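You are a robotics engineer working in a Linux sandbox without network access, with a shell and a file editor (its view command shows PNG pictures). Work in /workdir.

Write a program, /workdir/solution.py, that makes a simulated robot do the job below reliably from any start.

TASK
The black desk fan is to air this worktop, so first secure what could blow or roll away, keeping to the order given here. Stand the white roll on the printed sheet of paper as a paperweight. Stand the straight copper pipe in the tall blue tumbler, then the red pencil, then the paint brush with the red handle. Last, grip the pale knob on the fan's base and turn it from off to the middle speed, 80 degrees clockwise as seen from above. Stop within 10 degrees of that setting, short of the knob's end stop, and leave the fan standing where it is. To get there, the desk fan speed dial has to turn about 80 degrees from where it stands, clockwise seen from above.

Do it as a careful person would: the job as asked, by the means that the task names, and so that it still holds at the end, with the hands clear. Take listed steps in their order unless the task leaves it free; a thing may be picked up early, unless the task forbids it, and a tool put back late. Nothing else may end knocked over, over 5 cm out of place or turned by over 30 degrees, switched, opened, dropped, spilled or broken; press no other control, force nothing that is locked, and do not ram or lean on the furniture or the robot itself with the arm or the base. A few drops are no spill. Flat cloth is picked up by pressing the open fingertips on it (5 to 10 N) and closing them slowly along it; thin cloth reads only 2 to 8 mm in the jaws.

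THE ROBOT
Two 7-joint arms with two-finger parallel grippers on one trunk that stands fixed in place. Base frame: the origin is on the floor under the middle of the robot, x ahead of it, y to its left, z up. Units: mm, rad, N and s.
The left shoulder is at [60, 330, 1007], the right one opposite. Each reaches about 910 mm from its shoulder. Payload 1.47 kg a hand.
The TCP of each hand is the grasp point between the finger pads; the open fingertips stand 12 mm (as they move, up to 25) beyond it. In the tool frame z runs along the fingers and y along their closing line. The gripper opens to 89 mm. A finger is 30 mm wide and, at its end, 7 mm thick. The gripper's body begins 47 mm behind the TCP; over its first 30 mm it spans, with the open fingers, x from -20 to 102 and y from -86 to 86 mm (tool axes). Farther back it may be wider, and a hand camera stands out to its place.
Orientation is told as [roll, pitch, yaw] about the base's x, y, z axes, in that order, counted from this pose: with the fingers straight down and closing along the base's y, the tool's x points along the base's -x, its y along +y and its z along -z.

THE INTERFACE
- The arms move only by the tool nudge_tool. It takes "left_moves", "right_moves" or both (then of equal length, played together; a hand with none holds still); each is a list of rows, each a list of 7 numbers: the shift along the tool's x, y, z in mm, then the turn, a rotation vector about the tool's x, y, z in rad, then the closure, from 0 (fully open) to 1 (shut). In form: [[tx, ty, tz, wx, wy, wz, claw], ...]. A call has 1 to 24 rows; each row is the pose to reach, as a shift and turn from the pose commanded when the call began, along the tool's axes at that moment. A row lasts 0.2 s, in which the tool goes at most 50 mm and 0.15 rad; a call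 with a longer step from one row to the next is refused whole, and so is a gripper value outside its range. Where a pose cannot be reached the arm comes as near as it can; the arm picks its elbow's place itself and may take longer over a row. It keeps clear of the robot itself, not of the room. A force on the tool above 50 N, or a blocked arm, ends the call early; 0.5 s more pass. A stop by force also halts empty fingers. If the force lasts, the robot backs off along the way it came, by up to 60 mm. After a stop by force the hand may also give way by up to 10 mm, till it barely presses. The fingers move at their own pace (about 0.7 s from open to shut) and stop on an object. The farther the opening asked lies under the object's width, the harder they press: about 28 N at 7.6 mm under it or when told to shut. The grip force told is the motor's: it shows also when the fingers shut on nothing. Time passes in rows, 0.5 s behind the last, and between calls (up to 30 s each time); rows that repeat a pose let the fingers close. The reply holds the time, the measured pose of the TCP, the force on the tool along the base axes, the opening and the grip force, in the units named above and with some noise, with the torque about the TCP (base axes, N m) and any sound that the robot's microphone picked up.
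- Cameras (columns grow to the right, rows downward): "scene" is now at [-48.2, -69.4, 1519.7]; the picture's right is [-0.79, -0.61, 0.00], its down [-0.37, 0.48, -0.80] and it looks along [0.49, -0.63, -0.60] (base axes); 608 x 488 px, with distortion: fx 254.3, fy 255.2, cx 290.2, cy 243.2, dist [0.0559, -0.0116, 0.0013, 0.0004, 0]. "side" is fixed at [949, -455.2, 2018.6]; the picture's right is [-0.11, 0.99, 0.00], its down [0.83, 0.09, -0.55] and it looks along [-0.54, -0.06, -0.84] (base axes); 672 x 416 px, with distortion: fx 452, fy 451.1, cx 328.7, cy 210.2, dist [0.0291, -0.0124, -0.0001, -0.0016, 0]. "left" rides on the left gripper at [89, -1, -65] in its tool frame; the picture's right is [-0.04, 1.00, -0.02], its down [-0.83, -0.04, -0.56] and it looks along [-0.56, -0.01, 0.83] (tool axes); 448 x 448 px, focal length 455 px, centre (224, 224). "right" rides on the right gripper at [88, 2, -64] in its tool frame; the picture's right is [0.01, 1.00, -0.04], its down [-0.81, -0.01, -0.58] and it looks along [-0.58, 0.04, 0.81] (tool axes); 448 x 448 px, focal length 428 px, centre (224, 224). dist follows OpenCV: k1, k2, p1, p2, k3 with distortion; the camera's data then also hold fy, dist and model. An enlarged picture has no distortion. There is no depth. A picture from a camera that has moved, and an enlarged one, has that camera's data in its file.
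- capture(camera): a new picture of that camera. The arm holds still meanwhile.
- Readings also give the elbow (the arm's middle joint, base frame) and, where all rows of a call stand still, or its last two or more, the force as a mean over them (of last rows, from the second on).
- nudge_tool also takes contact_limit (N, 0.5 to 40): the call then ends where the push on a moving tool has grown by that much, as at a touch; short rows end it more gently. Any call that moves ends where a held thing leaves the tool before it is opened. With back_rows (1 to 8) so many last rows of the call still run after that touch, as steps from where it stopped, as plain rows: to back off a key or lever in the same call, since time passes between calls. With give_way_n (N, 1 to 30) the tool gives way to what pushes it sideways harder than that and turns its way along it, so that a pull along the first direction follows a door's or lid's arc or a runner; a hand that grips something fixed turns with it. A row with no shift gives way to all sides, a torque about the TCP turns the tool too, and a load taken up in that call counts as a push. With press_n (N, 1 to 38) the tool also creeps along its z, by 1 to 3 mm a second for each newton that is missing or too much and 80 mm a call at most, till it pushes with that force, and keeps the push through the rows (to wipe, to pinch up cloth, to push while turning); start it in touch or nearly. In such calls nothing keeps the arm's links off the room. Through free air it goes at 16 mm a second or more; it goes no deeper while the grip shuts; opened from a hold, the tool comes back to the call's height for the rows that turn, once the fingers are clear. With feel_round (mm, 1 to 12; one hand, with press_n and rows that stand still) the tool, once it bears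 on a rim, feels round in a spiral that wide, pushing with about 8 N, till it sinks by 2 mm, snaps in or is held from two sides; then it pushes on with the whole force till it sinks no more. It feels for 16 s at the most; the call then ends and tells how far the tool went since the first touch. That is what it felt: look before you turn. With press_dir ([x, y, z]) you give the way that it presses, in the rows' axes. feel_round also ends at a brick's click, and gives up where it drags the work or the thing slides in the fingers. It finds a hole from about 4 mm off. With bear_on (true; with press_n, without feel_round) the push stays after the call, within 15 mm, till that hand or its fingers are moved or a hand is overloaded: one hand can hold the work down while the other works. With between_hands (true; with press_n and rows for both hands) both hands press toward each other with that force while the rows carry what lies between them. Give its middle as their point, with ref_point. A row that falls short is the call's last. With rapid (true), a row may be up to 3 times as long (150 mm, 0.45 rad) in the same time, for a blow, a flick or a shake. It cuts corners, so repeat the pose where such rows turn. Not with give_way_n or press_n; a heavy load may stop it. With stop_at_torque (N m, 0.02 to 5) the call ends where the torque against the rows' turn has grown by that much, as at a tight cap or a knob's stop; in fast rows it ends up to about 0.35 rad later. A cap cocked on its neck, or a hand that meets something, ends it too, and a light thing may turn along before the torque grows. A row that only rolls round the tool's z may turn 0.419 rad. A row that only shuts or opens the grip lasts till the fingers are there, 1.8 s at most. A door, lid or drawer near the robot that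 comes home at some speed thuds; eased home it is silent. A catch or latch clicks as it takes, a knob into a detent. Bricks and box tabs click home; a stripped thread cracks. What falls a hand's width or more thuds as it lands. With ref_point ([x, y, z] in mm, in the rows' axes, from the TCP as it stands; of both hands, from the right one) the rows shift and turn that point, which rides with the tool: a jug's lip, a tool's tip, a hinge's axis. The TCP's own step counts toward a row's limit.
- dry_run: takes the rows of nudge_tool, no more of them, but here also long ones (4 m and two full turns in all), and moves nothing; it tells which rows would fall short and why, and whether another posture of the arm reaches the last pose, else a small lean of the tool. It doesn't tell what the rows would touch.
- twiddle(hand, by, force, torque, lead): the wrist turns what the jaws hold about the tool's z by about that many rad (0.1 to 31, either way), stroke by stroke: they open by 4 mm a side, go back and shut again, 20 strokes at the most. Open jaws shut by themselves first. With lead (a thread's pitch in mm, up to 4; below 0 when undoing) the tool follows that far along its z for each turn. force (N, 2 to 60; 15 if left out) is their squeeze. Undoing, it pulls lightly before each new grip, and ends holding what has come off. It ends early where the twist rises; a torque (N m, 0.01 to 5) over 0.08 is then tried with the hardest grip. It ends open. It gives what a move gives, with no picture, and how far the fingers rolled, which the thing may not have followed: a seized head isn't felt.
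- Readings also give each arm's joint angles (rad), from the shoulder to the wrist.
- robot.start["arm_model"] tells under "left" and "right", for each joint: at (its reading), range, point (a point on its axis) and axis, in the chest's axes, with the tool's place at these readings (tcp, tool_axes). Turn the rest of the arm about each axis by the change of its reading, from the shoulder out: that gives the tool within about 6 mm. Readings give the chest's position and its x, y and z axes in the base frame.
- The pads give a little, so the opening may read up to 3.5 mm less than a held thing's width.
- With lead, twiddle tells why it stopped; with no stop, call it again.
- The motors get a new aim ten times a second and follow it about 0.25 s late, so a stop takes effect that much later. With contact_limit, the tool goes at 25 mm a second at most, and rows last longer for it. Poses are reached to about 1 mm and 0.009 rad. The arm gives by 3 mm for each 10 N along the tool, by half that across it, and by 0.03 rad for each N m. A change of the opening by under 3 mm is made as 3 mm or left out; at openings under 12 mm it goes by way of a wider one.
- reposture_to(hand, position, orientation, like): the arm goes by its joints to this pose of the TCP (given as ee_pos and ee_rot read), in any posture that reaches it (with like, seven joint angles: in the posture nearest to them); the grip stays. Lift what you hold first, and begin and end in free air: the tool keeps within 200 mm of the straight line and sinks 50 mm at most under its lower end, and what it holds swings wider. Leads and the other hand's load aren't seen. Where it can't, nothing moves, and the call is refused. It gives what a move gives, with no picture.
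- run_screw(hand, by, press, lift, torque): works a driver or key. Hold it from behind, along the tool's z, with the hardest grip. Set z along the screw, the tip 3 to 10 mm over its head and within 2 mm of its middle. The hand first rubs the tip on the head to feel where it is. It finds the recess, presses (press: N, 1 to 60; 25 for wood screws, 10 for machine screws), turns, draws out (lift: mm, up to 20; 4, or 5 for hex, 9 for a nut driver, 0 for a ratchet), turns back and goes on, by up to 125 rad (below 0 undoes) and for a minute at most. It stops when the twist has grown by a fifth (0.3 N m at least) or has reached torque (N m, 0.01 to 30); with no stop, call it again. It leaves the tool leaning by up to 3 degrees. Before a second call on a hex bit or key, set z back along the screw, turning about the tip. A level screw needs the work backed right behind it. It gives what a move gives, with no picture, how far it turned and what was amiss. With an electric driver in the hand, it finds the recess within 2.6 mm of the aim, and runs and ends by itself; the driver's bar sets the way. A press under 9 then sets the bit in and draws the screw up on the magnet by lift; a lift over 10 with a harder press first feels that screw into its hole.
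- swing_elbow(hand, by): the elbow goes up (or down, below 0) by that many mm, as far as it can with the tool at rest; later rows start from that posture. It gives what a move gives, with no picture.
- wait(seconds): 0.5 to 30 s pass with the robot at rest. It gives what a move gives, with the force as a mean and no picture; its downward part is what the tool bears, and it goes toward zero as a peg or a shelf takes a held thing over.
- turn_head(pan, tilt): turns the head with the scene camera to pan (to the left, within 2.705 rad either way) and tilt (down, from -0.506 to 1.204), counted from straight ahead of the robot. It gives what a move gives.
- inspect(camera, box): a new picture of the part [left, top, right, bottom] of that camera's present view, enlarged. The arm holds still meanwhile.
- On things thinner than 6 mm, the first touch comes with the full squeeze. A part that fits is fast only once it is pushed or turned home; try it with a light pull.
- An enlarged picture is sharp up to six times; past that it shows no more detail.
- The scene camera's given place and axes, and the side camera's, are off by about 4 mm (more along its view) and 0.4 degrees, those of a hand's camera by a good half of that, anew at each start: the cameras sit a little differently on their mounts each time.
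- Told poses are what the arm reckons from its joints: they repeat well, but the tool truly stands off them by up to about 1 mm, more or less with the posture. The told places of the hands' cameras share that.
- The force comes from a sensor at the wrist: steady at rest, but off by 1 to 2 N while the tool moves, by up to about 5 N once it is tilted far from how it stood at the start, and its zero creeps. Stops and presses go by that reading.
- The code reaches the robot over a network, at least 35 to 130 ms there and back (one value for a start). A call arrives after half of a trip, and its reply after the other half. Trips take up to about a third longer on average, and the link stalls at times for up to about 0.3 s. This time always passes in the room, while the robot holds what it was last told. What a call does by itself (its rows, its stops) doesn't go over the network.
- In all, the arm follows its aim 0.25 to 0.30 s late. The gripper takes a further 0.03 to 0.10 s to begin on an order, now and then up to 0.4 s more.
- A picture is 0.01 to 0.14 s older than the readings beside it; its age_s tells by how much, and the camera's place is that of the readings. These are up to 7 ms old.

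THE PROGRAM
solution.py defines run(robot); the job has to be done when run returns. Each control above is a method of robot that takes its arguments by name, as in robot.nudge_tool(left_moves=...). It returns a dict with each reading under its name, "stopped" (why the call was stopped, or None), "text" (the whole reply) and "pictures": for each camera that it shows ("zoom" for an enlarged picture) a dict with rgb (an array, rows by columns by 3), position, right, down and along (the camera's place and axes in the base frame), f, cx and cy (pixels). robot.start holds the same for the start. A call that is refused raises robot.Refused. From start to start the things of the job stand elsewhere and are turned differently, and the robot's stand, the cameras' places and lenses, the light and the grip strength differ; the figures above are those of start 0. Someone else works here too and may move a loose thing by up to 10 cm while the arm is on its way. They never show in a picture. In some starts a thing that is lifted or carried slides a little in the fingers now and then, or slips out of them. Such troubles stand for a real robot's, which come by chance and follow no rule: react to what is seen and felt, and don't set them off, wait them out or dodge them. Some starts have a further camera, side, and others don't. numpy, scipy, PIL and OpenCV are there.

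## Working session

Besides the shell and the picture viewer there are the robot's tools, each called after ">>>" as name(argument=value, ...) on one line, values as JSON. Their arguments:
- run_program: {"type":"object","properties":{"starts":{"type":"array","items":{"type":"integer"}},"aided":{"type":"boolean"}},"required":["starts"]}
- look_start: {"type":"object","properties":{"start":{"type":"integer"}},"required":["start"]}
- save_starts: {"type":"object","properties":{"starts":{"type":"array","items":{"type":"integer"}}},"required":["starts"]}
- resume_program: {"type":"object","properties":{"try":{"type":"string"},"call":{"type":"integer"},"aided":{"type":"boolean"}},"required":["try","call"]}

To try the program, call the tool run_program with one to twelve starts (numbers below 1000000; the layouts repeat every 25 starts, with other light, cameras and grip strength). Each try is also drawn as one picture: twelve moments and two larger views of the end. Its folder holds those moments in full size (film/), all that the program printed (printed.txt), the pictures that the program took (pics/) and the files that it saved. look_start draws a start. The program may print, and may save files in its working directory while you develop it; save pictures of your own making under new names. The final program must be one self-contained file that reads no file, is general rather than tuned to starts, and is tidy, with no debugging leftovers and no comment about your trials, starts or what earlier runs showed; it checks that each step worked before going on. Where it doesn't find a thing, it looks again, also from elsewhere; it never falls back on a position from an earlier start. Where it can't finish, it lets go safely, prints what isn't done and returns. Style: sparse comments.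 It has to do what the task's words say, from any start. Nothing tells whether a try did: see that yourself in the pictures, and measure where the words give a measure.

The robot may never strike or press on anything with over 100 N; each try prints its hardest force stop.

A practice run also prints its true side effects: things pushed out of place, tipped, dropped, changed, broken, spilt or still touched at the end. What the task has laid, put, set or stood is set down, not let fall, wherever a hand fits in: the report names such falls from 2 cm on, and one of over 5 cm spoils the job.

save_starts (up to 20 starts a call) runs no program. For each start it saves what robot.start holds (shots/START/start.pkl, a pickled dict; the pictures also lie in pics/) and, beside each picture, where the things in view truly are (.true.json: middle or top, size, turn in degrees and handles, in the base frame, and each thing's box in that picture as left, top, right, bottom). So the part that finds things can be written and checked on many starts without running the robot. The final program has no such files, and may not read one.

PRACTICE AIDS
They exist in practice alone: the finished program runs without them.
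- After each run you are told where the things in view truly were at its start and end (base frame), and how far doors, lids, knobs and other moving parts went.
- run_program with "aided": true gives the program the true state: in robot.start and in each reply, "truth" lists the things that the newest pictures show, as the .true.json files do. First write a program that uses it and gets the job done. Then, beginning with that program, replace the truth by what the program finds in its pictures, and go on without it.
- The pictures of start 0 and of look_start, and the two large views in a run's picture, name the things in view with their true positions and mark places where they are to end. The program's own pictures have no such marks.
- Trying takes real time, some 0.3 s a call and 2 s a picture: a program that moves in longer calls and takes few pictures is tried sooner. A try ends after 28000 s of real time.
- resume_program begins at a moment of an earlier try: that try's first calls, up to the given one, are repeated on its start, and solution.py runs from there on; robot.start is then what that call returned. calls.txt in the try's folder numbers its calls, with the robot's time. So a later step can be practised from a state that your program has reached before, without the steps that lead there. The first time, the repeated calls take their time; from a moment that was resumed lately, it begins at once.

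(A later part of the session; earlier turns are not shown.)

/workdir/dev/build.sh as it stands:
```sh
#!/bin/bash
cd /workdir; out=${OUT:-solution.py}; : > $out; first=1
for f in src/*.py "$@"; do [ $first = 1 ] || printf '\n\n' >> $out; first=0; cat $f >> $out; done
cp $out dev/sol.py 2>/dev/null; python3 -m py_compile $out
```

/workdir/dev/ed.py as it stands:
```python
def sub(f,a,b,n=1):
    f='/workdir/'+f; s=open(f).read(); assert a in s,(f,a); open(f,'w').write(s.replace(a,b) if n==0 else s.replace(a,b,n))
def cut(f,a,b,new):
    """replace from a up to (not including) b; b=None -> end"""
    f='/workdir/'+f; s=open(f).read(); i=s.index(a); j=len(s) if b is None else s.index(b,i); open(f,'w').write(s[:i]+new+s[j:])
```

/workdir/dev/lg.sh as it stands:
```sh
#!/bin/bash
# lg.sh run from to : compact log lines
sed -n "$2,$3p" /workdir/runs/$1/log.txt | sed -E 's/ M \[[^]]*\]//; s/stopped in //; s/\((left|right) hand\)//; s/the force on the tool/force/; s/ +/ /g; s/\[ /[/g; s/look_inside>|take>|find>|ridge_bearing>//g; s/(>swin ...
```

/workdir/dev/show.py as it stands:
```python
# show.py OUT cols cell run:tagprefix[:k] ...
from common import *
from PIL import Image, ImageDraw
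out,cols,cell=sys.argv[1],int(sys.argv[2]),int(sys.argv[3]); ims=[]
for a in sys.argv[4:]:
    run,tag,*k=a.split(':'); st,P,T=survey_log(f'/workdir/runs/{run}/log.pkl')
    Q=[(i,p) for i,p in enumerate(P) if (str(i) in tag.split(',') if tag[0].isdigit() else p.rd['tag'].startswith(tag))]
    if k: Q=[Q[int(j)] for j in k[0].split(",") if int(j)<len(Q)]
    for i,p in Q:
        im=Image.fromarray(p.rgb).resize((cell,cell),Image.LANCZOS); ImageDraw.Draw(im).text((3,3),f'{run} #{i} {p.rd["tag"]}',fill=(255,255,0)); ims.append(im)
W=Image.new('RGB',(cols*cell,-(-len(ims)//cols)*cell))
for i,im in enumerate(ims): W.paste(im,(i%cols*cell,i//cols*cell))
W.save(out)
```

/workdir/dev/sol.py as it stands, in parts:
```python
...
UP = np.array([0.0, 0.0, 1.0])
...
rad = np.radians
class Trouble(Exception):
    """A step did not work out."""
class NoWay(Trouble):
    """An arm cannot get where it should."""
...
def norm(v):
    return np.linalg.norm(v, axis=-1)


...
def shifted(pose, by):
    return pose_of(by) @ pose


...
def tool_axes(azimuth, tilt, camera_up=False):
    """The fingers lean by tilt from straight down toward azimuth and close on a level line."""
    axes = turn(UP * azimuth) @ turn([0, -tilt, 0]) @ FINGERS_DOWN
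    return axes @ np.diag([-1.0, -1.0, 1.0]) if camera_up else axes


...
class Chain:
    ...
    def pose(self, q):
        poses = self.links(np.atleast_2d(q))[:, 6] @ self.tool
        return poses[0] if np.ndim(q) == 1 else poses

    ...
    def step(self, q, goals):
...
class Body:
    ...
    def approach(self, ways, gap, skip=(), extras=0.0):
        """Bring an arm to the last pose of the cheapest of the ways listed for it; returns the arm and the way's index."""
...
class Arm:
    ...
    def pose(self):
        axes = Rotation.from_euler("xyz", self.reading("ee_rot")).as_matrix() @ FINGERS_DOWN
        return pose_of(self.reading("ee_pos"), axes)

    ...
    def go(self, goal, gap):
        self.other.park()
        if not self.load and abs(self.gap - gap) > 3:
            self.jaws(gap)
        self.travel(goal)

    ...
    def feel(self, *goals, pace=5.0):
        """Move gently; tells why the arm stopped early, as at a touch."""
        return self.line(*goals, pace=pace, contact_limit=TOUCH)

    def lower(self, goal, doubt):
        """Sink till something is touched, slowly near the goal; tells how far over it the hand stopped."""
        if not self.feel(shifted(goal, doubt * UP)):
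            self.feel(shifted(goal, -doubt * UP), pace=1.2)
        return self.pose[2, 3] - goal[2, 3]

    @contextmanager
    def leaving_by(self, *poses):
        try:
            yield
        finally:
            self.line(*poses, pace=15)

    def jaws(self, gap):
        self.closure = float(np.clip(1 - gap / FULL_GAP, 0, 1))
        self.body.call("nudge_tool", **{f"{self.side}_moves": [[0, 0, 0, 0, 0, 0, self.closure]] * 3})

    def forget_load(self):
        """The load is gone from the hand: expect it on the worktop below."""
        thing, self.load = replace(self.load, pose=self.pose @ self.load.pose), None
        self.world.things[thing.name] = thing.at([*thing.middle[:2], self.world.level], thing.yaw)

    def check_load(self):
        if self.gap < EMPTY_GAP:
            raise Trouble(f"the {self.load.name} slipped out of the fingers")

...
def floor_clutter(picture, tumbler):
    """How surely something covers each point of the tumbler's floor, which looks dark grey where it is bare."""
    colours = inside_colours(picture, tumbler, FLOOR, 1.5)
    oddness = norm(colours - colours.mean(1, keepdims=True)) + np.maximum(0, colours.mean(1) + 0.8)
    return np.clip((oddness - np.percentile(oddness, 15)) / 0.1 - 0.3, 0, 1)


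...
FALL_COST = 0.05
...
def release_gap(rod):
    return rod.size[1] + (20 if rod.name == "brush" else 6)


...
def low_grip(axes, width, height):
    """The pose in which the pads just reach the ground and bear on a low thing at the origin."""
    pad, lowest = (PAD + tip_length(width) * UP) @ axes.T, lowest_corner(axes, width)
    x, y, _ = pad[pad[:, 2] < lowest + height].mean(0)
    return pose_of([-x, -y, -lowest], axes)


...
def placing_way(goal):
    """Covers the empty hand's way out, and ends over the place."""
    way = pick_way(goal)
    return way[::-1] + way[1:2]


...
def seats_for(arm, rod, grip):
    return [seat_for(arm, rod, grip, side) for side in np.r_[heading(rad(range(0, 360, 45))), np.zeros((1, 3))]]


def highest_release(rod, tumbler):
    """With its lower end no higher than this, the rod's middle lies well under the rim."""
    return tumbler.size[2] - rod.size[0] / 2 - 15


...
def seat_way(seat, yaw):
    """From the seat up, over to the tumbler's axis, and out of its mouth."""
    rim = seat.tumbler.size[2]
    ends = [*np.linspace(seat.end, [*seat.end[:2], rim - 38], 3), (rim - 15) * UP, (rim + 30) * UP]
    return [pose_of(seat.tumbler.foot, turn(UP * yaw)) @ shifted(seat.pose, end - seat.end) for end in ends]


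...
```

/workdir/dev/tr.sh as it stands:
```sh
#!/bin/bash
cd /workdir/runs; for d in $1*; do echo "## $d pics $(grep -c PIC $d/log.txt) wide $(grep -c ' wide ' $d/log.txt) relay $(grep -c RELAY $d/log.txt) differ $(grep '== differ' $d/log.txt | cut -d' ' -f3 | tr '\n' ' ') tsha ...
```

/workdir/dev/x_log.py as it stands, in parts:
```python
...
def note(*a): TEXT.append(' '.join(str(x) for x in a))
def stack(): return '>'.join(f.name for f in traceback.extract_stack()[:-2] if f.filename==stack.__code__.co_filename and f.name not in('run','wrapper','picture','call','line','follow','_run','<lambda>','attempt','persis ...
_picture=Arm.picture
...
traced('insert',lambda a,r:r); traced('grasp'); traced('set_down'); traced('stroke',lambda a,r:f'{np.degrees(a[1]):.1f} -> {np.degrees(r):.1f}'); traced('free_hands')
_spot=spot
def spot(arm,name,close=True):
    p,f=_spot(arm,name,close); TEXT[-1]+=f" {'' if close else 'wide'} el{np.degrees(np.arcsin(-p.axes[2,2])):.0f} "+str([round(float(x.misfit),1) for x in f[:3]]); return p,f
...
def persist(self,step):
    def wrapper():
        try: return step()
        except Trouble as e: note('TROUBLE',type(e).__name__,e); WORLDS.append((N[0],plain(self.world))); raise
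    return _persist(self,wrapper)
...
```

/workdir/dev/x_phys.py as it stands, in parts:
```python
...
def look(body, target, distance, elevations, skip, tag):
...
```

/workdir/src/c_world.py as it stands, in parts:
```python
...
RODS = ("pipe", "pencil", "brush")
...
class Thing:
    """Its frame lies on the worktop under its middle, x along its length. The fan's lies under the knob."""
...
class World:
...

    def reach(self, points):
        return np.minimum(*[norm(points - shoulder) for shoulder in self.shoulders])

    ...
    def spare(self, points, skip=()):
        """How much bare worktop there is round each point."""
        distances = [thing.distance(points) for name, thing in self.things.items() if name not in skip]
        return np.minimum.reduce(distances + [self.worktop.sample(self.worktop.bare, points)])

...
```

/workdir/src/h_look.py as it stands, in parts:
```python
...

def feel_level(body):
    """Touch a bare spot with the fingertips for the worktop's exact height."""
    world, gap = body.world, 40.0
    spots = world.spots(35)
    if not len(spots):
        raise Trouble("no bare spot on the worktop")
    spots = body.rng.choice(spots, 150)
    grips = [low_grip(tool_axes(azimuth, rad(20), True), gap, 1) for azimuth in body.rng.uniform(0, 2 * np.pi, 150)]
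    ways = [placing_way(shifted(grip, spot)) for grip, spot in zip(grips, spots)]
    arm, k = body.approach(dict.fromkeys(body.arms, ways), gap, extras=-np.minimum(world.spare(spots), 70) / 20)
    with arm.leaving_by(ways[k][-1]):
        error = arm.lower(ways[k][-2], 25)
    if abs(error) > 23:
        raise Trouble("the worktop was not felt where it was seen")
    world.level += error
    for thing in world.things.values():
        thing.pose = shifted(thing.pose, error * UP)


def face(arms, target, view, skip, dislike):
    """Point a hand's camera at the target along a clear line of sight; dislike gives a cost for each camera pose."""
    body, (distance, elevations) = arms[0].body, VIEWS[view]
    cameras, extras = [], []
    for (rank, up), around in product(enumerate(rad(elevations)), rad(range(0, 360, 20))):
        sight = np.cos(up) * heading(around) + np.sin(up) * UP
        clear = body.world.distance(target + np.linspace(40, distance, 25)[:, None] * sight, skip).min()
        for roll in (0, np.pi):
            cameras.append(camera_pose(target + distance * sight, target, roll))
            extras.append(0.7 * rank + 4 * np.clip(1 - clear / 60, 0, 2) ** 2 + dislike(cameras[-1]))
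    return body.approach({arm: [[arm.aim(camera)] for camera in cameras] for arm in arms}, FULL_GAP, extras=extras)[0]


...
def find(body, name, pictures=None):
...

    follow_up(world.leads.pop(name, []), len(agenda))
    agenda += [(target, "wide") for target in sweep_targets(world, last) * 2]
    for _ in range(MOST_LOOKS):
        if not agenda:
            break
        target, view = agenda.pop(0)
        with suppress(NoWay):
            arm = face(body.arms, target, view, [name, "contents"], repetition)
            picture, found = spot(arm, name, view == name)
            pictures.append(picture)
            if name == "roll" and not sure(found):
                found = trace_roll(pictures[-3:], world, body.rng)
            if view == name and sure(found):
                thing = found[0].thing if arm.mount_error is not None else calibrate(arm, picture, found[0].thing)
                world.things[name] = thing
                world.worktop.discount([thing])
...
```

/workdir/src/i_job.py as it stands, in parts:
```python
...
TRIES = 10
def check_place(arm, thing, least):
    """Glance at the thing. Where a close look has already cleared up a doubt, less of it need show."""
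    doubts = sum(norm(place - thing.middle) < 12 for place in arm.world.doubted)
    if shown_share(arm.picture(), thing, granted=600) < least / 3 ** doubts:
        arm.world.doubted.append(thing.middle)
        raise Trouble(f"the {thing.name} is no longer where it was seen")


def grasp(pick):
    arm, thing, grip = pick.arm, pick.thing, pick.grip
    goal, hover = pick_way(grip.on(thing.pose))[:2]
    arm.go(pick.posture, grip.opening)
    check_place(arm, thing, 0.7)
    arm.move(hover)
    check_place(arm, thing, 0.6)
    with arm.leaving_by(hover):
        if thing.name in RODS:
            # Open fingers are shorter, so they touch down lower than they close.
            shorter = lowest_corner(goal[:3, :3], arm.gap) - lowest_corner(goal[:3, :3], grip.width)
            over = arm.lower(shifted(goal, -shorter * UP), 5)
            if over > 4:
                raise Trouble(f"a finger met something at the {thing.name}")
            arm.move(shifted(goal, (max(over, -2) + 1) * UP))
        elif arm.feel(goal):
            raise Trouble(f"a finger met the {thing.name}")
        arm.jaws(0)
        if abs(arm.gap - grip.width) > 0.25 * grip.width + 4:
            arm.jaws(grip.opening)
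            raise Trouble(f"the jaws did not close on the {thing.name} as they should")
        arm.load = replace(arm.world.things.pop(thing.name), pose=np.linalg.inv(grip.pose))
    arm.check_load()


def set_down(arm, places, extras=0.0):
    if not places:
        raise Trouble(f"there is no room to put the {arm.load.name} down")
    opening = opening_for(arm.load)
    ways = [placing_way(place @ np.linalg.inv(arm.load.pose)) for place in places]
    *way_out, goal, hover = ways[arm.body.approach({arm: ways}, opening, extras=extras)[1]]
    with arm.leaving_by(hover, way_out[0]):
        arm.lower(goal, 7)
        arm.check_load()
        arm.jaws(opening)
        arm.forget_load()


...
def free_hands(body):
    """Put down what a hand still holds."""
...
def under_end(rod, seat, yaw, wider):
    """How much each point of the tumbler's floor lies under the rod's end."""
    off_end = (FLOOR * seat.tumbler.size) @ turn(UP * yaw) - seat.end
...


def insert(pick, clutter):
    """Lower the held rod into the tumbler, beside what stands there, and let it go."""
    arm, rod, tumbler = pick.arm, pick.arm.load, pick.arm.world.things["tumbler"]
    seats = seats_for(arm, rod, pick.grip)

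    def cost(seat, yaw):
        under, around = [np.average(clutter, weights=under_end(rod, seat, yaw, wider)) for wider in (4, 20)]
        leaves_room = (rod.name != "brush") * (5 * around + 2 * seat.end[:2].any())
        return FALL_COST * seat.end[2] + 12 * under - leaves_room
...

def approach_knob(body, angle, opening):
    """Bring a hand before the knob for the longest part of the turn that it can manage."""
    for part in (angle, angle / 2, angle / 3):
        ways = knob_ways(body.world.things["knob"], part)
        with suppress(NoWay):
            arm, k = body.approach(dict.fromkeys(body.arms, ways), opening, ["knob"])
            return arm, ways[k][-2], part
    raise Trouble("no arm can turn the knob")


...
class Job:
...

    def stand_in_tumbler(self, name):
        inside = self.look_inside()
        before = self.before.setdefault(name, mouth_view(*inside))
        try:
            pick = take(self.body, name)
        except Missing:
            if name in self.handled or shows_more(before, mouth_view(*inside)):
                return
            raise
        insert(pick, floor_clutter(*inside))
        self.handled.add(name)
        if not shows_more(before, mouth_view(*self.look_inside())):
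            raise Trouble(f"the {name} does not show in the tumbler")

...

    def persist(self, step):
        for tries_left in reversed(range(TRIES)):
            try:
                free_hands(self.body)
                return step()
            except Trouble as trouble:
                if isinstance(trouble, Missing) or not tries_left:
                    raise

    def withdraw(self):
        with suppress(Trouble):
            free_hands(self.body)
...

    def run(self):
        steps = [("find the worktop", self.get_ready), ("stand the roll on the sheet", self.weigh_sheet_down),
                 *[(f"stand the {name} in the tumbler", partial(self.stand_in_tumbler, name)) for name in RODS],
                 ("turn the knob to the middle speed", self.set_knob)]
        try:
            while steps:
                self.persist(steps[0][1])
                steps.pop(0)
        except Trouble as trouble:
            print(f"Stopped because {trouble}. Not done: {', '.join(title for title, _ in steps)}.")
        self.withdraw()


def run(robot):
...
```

```bash
cd /workdir && dev/build.sh; dev/tr.sh 022; grep -h "plan_pick\|find \['roll" runs/022_start3{05,16,18}/log.txt | cut -c1-110; grep -n 'set_down' runs/022_start305/log.txt | tail -8 | sed -E 's/ M \[[^]]*\]//; s/ +/ /g' | cut -c1-130
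```

```text
## 022_start305 pics 27 wide 0 relay 0 differ  tshare 
70:TROUBLE Trouble dropped on purpose
## 022_start308 pics 27 wide 0 relay 0 differ  tshare 
69:TROUBLE Trouble dropped on purpose
## 022_start311 pics 33 wide 1 relay 0 differ  tshare 
62:TROUBLE Trouble the roll is no longer where it was seen
91:TROUBLE Trouble dropped on purpose
## 022_start313 pics 27 wide 0 relay 0 differ  tshare 
71:TROUBLE Trouble dropped on purpose
## 022_start316 pics 41 wide 0 relay 0 differ  tshare 
66:TROUBLE Trouble dropped on purpose
93:TROUBLE Trouble a finger met the roll
121:TROUBLE Trouble the arm was stopped: stopped (left hand): the held thing left the tool; the commanded pose is now the measured one
## 022_start318 pics 41 wide 0 relay 0 differ  tshare 
67:TROUBLE Trouble dropped on purpose
94:TROUBLE Trouble a finger met the roll
119:TROUBLE Trouble a finger met the roll
== find ['roll'] [709.9 886.6 875.5] yaw 0 [69.9 69.9 93.1]  cpu1
== plan_pick [] left tilt 60 d along 0 skew 0.0 open 89 cost 1.9  cpu1
== find ['roll'] [718.9 613.2 910.3] yaw -59 [69.5 69.5 92.6] LYING cpu3
== find ['roll'] [718.8 614.  910.2] yaw -59 [69.4 69.4 92.5] LYING cpu4
== plan_pick [] left tilt 75 u along 0 skew 0.0 open 89 cost 5.5  cpu5
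== find ['roll'] [771.5 570.4 875.5] yaw 0 [69.6 69.6 92.7]  cpu4
== find ['roll'] [400.9 847.2 954.1] yaw 0 [72.8 72.8 98.1]  cpu1
== plan_pick [] left tilt 20 u along 0 skew 0.0 open 89 cost 0.3  cpu2
== find ['roll'] [466.4 597.3 990.8] yaw -19 [73.4 73.4 98.9] LYING cpu3
== find ['roll'] [466. 597. 991.] yaw -20 [73.7 73.7 99.4] LYING cpu3
== plan_pick [] left tilt 90 u along 0 skew -0.3 open 89 cost 5.4  cpu13
== find ['roll'] [457.2 605.5 990.5] yaw -26 [72.9 72.9 98.2] LYING cpu4
== find ['roll'] [456.7 606.  990.6] yaw -27 [73.  73.  98.3] LYING cpu4
== plan_pick [] left tilt 60 d along 0 skew 0.0 open 89 cost 2.2  cpu4
== find ['roll'] [528.  608.2 954.1] yaw 0 [72.8 72.8 98. ]  cpu4
== find ['roll'] [528.1 608.4 954.1] yaw 0 [73.1 73.1 98.5]  cpu4
== plan_pick [] left tilt 20 d along 0 skew 0.0 open 89 cost 0.2  cpu2
== find ['roll'] [631.8 551.3 954.1] yaw 0 [72.8 72.8 98.1]  cpu3
== find ['roll'] [155.  915.6 829.3] yaw 0 [69.  69.  92.5]  cpu1
== plan_pick [] left tilt 20 d along 0 skew 0.0 open 89 cost 0.2  cpu1
== find ['roll'] [331.  867.4 863.8] yaw -42 [69.  69.  92.5] LYING cpu2
== find ['roll'] [330.7 865.8 863.9] yaw -42 [69.1 69.1 92.6] LYING cpu3
== plan_pick [] left tilt 60 d along 0 skew 0.0 open 89 cost 1.2  cpu4
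== find ['roll'] [299.1 895.3 863.7] yaw -41 [68.8 68.8 92.2] LYING cpu4
== find ['roll'] [299.1 895.6 863.7] yaw -41 [68.7 68.7 92.2] LYING cpu3
== plan_pick [] left tilt 60 d along 0 skew 0.0 open 89 cost 1.1  cpu3
== find ['roll'] [298.5 898.  863.6] yaw -43 [68.6 68.6 91.9] LYING cpu4
== find ['roll'] [298.6 897.9 863.7] yaw -43 [68.8 68.8 92.3] LYING cpu3
== plan_pick [] left tilt 60 d along 0 skew 0.0 open 89 cost 1.2  cpu3
== find ['roll'] [461.4 961.5 829.3] yaw 0 [68.2 68.2 91.4]  cpu3
101: REFUSED set_down>set_down>swing reposture_to was refused: it found no way there; nothing moved
102: 81 t144.6 repos l set_down>set_down>swing>swing [778.8 582.6 977.2] F [ 0.6 0.2 -0.6] g 68.9 
103: 82 t146.3 repos l set_down>set_down>swing>swing [767.5 574. 986.2] F [ 0.2 0.9 -0.2] g 68.9 
104: 83 t148.4 nudge l set_down>set_down>lower>feel [768.2 573.7 951.3] F [ 0.6 -0.1 -0.6] g 68.9 
105: 84 t150.5 nudge l set_down>set_down>lower>feel [767.5 573.7 947.8] F [0.7 0.2 1. ] g 68.9 STOP stopped in row 7 (left hand): 
106: 85 t151.9 nudge l set_down>set_down>jaws [767.5 573.7 947.7] F [0.6 0.1 0.2] g 88.8 
107: 86 t154.3 nudge l set_down>set_down>leaving_by [ 704.7 608.9 1004.3] F [0.6 0.1 0.2] g 88.8 
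108:== set_down [] cpu0
```

```bash
cd /workdir && dev/lg.sh 022_start318 83 94;  dev/lg.sh 022_start318 109 119; dev/lg.sh 022_start318 134 146; dev/lg.sh 022_start316 83 93; cd dev; python3 show.py ../pics/t.png 4 300 022_start318:22,28,34 022_start316:22
```

```text
== find ['roll'] [330.7 865.8 863.9] yaw -42 [69.1 69.1 92.6] LYING cpu3
== plan_pick [] left tilt 60 d along 0 skew 0.0 open 89 cost 1.2 cpu4
 68 t117.6 repos l grasp>sw [345.1 831.8 964.3] F [0. 0.2 -0.5] g 88.8 
 PIC 22 left check_place
== share roll 1.0
 70 t119.0 nudge l grasp>move [346.4 881.2 908.2] F [0.1 -0.1 -0.1] g 88.8 
 PIC 23 left check_place
== share roll 0.97
 72 t120.8 nudge l grasp>feel [346. 880.1 892.5] F [0.2 0.3 0.3] g 88.8 STOP row 5 : force changed by as much as was asked; the c 
 73 t121.8 nudge l grasp>leaving_by [347.1 880.8 907.5] F [0.1 -0.1 -0.5] g 88.8 
!! grasp [] Trouble a finger met the roll
TROUBLE Trouble a finger met the roll
== plan_pick [] left tilt 60 d along 0 skew 0.0 open 89 cost 1.1 cpu3
 84 t146.3 repos l grasp>sw [313.2 861.3 964.6] F [0.1 0. -0.5] g 88.8 
 PIC 29 left check_place
== share roll 1.0
 86 t147.9 nudge l grasp>move [315.6 911. 907.8] F [0. -0.7 0.2] g 88.8 
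 PIC 30 left check_place
== share roll 1.0
 88 t150.8 nudge l grasp>feel [314.9 910.3 869.2] F [-0.1 0.3 0.5] g 88.8 STOP row 9 : force changed by as much as was asked; the c 
 89 t152.1 nudge l grasp>leaving_by [315.3 910.2 907. ] F [0.2 0.1 -0.6] g 88.8 
!! grasp [] Trouble a finger met the roll
TROUBLE Trouble a finger met the roll
== plan_pick [] left tilt 60 d along 0 skew 0.0 open 89 cost 1.2 cpu3
 100 t178.3 repos l grasp>sw [311. 864.7 965.4] F [0.3 -0.3 0. ] g 88.8 
 PIC 36 left check_place
== share roll 1.0
 102 t179.9 nudge l grasp>move [316. 912.3 907.8] F [0.5 -0.5 -0.5] g 88.8 
 PIC 37 left check_place
== share roll 1.0
 104 t182.6 nudge l grasp>feel [314.5 912.4 868. ] F [-0.1 0. 1.4] g 88.8 
 105 t184.2 nudge l grasp>jaws [312.9 912.2 868.7] F [-0.1 0.8 2.4] g 68.7 
 106 t185.6 nudge l grasp>leaving_by [315.5 911.5 905.8] F [0.3 -0.2 -1.7] g 68.7 
== grasp [] cpu0
 107 t188.4 repos l set_down>set_down>sw [406.6 902.1 953.2] F [0. 0.1 -1.6] g 68.7 
 108 t190.6 repos l set_down>set_down>sw [455.3 958.1 939.6] F [0. -0.2 -1.1] g 68.7 
== plan_pick [] left tilt 90 u along 0 skew -0.3 open 89 cost 5.4 cpu13
 67 t131.8 repos l grasp>sw [514.3 588. 1092. ] F [-0.7 -0.3 -0.7] g 88.7 
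 PIC 22 left check_place
== share roll 1.0
 69 t133.4 nudge l grasp>move [476.9 617.3 1035.3] F [-0.6 -0.5 -0.7] g 88.7 
 PIC 23 left check_place
== share roll 0.99
 71 t136.3 nudge l grasp>feel [476.4 618.2 995.6] F [-0.7 -0.4 -0.2] g 88.7 STOP row 9 : force changed by as much as was asked; the c 
 72 t137.6 nudge l grasp>leaving_by [477.8 616.9 1034.2] F [-0.7 -0.4 -1.1] g 88.7 
!! grasp [] Trouble a finger met the roll
TROUBLE Trouble a finger met the roll
```

View /workdir/pics/t.png

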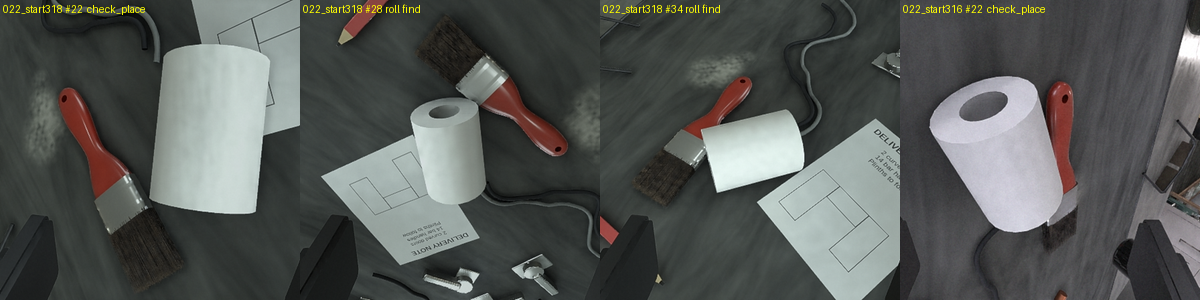

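```bash
cd /workdir/dev && python3 - <<'E'
from ed import *
f='src/i_job.py'
sub(f,'''        elif arm.feel(goal):
''','''        elif arm.feel(goal) and arm.pose[2, 3] > goal[2, 3] + 6:
''')
sub(f,'''        raise Trouble(f"there is no room to put''','''        raise NoWay(f"there is no room to put''')
cut(f,'def insert(pick, clutter):','def approach_knob(','''def seating_cost(rod, seat, yaw, clutter):
    """A rod goes where the floor is bare, and close to the others while the brush is still to come."""
    under, around = [np.average(clutter, weights=under_end(rod, seat, yaw, wider)) for wider in (4, 20)]
    leaves_room = (rod.name != "brush") * (5 * around + 2 * seat.end[:2].any())
    return FALL_COST * seat.end[2] + 12 * under - leaves_room


def try_seat(arm, seat, yaw, most_short):
    """Lower the held rod toward the seat; tells whether it went far enough to be let go."""
    rod, tumbler, way = arm.load, seat.tumbler, seat_way(seat, yaw)
    arm.feel(*way[-2::-1])
    short = arm.pose[2, 3] - way[0][2, 3]
    with arm.leaving_by(*[pose for pose in way if pose[2, 3] > arm.pose[2, 3]]):
        arm.check_load()
        if seat.end[2] + short > tumbler.size[2] - 25:
            raise Trouble(f"the {rod.name} met the tumbler's rim")
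        if short > most_short or seat.end[2] + short > highest_release(rod, tumbler):
            return False
        check_place(arm, tumbler, 0.5)
        arm.jaws(release_gap(rod))
        arm.load = None
        return True


def insert(pick, clutter):
    """Stand the held rod in the tumbler, beside what is there already."""
    arm, rod, things = pick.arm, pick.arm.load, pick.arm.world.things
    tumbler, seats = things["tumbler"], seats_for(arm, rod, pick.grip)
    options = list(product(seats, rad(range(0, 360, 20))))
    ways, costs = [seat_way(*option) for option in options], [seating_cost(rod, *option, clutter) for option in options]
    seat, yaw = options[arm.body.approach({arm: ways}, release_gap(rod), ["tumbler"], costs)[1]]
    try:
        for attempt in range(8):
            if try_seat(arm, seat, yaw, 15 + 9 * attempt):
                return
            clutter = clutter + under_end(rod, seat, yaw, 0)
            others = [other for other in seats if other is not seat]
            seat = others[np.argmin([seating_cost(rod, other, yaw, clutter) for other in others])]
        raise Trouble(f"the {rod.name} does not go down into the tumbler")
    except Trouble:
        # The tumbler may have been moved, so the rod is put aside well clear of it.
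        with arm.world.keeping_off(tumbler, [160, 160, 0]):
            free_hands(arm.body)
        raise


''')
sub(f,'''        insert(pick, floor_clutter(*inside))
        self.handled.add(name)
''','''        self.world.things.pop("contents", None)
        try:
            insert(pick, floor_clutter(*inside))
        finally:
            self.allow_for(pick.thing)
        self.handled.add(name)
''')
sub(f,'''    def stand_in_tumbler(self, name):''','''    def allow_for(self, rod):
        """Keep the arms off what may now stick out of the tumbler."""
        tumbler = self.world.things["tumbler"]
        if rod.size[0] > tumbler.size[2]:
            self.world.things["contents"] = Thing("contents", tumbler.pose, np.r_[tumbler.size[:2], rod.size[0]] + 15)

    def stand_in_tumbler(self, name):''')
cut(f,'    def persist(self, step):','    def run(self):','''    def persist(self, step):
        """Whatever goes wrong, the step starts over with empty hands and a new look."""
        for tries_left in reversed(range(TRIES)):
            try:
                free_hands(self.body)
                return step()
            except Exception as trouble:
                if isinstance(trouble, Missing) or not tries_left:
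                    raise

''')
sub(f,'''        except Trouble as trouble:
            print(f"Stopped because {trouble}. Not done: {', '.join(title for title, _ in steps)}.")
        self.withdraw()
''','''        except Exception as trouble:
            print(f"Stopped because {trouble}. Not done: {', '.join(title for title, _ in steps)}.")
        for arm in self.body.arms:
            try:
                self.persist(arm.park)
            except Exception as trouble:
                print(f"The {arm.side} arm is not drawn back, because {trouble}.")
''')
sub('src/c_world.py','''    def reach(self, points):''','''    @contextmanager
    def keeping_off(self, thing, growth):
        self.things["berth"] = Thing("berth", thing.pose, thing.size + growth)
        try:
            yield
        finally:
            del self.things["berth"]

    def reach(self, points):''')
f='src/h_look.py'
cut(f,'def feel_level(body):','def face(','''def feel_level(body):
    """Touch three bare spots among the things with the fingertips, for the worktop's exact height."""
    world, gap, errors = body.world, 40.0, []
    spots = world.spots(35)
    if not len(spots):
        raise Trouble("there is no bare spot on the worktop")
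    spots = body.rng.choice(spots, 150)
    grips = [low_grip(tool_axes(azimuth, rad(20), True), gap, 1) for azimuth in body.rng.uniform(0, 2 * np.pi, 150)]
    ways = [placing_way(shifted(grip, spot)) for grip, spot in zip(grips, spots)]
    centre = np.mean([thing.foot for thing in world.things.values()], 0)
    extras = norm(spots - centre) / 300 - np.minimum(world.spare(spots), 70) / 20
    for _ in range(3):
        arm, k = body.approach(dict.fromkeys(body.arms, ways), gap, extras=extras)
        with arm.leaving_by(ways[k][-1]):
            errors.append(arm.lower(ways[k][-2], 25))
        extras += 3 * (norm(spots - spots[k]) < 60)
    error = np.median(errors)
    if abs(error) > 23:
        raise Trouble("the worktop was not felt where it was seen")
    world.level += error
    for thing in world.things.values():
        thing.pose = shifted(thing.pose, error * UP)


''')
sub('dev/x_log.py',"except Trouble as e: note('TROUBLE',type(e).__name__,e);","except Exception as e: note('TROUBLE',type(e).__name__,e,'' if isinstance(e,Trouble) else traceback.format_exc());")
sub('dev/x_log.py',"'get_ready',","'get_ready','try_seat','__exit__',")
sub('dev/x_log.py',"_spot=spot\n","""_travel=Arm.travel
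def travel(self,goal):
    try: return _travel(self,goal)
    except NoWay as e: note('   NOWAY',e); raise
Arm.travel=travel
_spot=spot
""")
sub('dev/tr.sh',"'TROUBLE\\|Error'","'TROUBLE\\|Error\\|NOWAY'")
E
cd .. && dev/build.sh dev/x_log.py && sed -n '/def stand_in_tumbler/,/def ridge/p' src/i_job.py
```

```text
    def stand_in_tumbler(self, name):
        inside = self.look_inside()
        before = self.before.setdefault(name, mouth_view(*inside))
        try:
            pick = take(self.body, name)
        except Missing:
            if name in self.handled or shows_more(before, mouth_view(*inside)):
                return
            raise
        self.world.things.pop("contents", None)
        try:
            insert(pick, floor_clutter(*inside))
        finally:
            self.allow_for(pick.thing)
        self.handled.add(name)
        if not shows_more(before, mouth_view(*self.look_inside())):
            raise Trouble(f"the {name} does not show in the tumbler")

    def ridge_bearing(self):
```

```bash
cd /workdir/dev && python3 - <<'E'
from ed import *
f='src/i_job.py'
sub(f,'''        self.world.things.pop("contents", None)
        try:
            insert(pick, floor_clutter(*inside))
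        finally:
            self.allow_for(pick.thing)
        self.handled.add(name)
''','''        insert(pick, floor_clutter(*inside))
        self.handled.add(name)
''')
cut(f,'    def allow_for(self, rod):','    def stand_in_tumbler(','')
sub(f,'''        arm.load = None
        return True
''','''        arm.load = None
        if rod.size[0] > tumbler.size[2]:
            arm.world.things[rod.name] = Thing("block", tumbler.pose, np.r_[tumbler.size[:2], rod.size[0]] + 15)
        return True
''')
sub('src/h_look.py','[name, "contents"]','[name, *RODS]')
sub('src/c_world.py','Thing("berth",','Thing("block",')
E
cd .. && dev/build.sh dev/x_log.py
```

```text
(no output)
```

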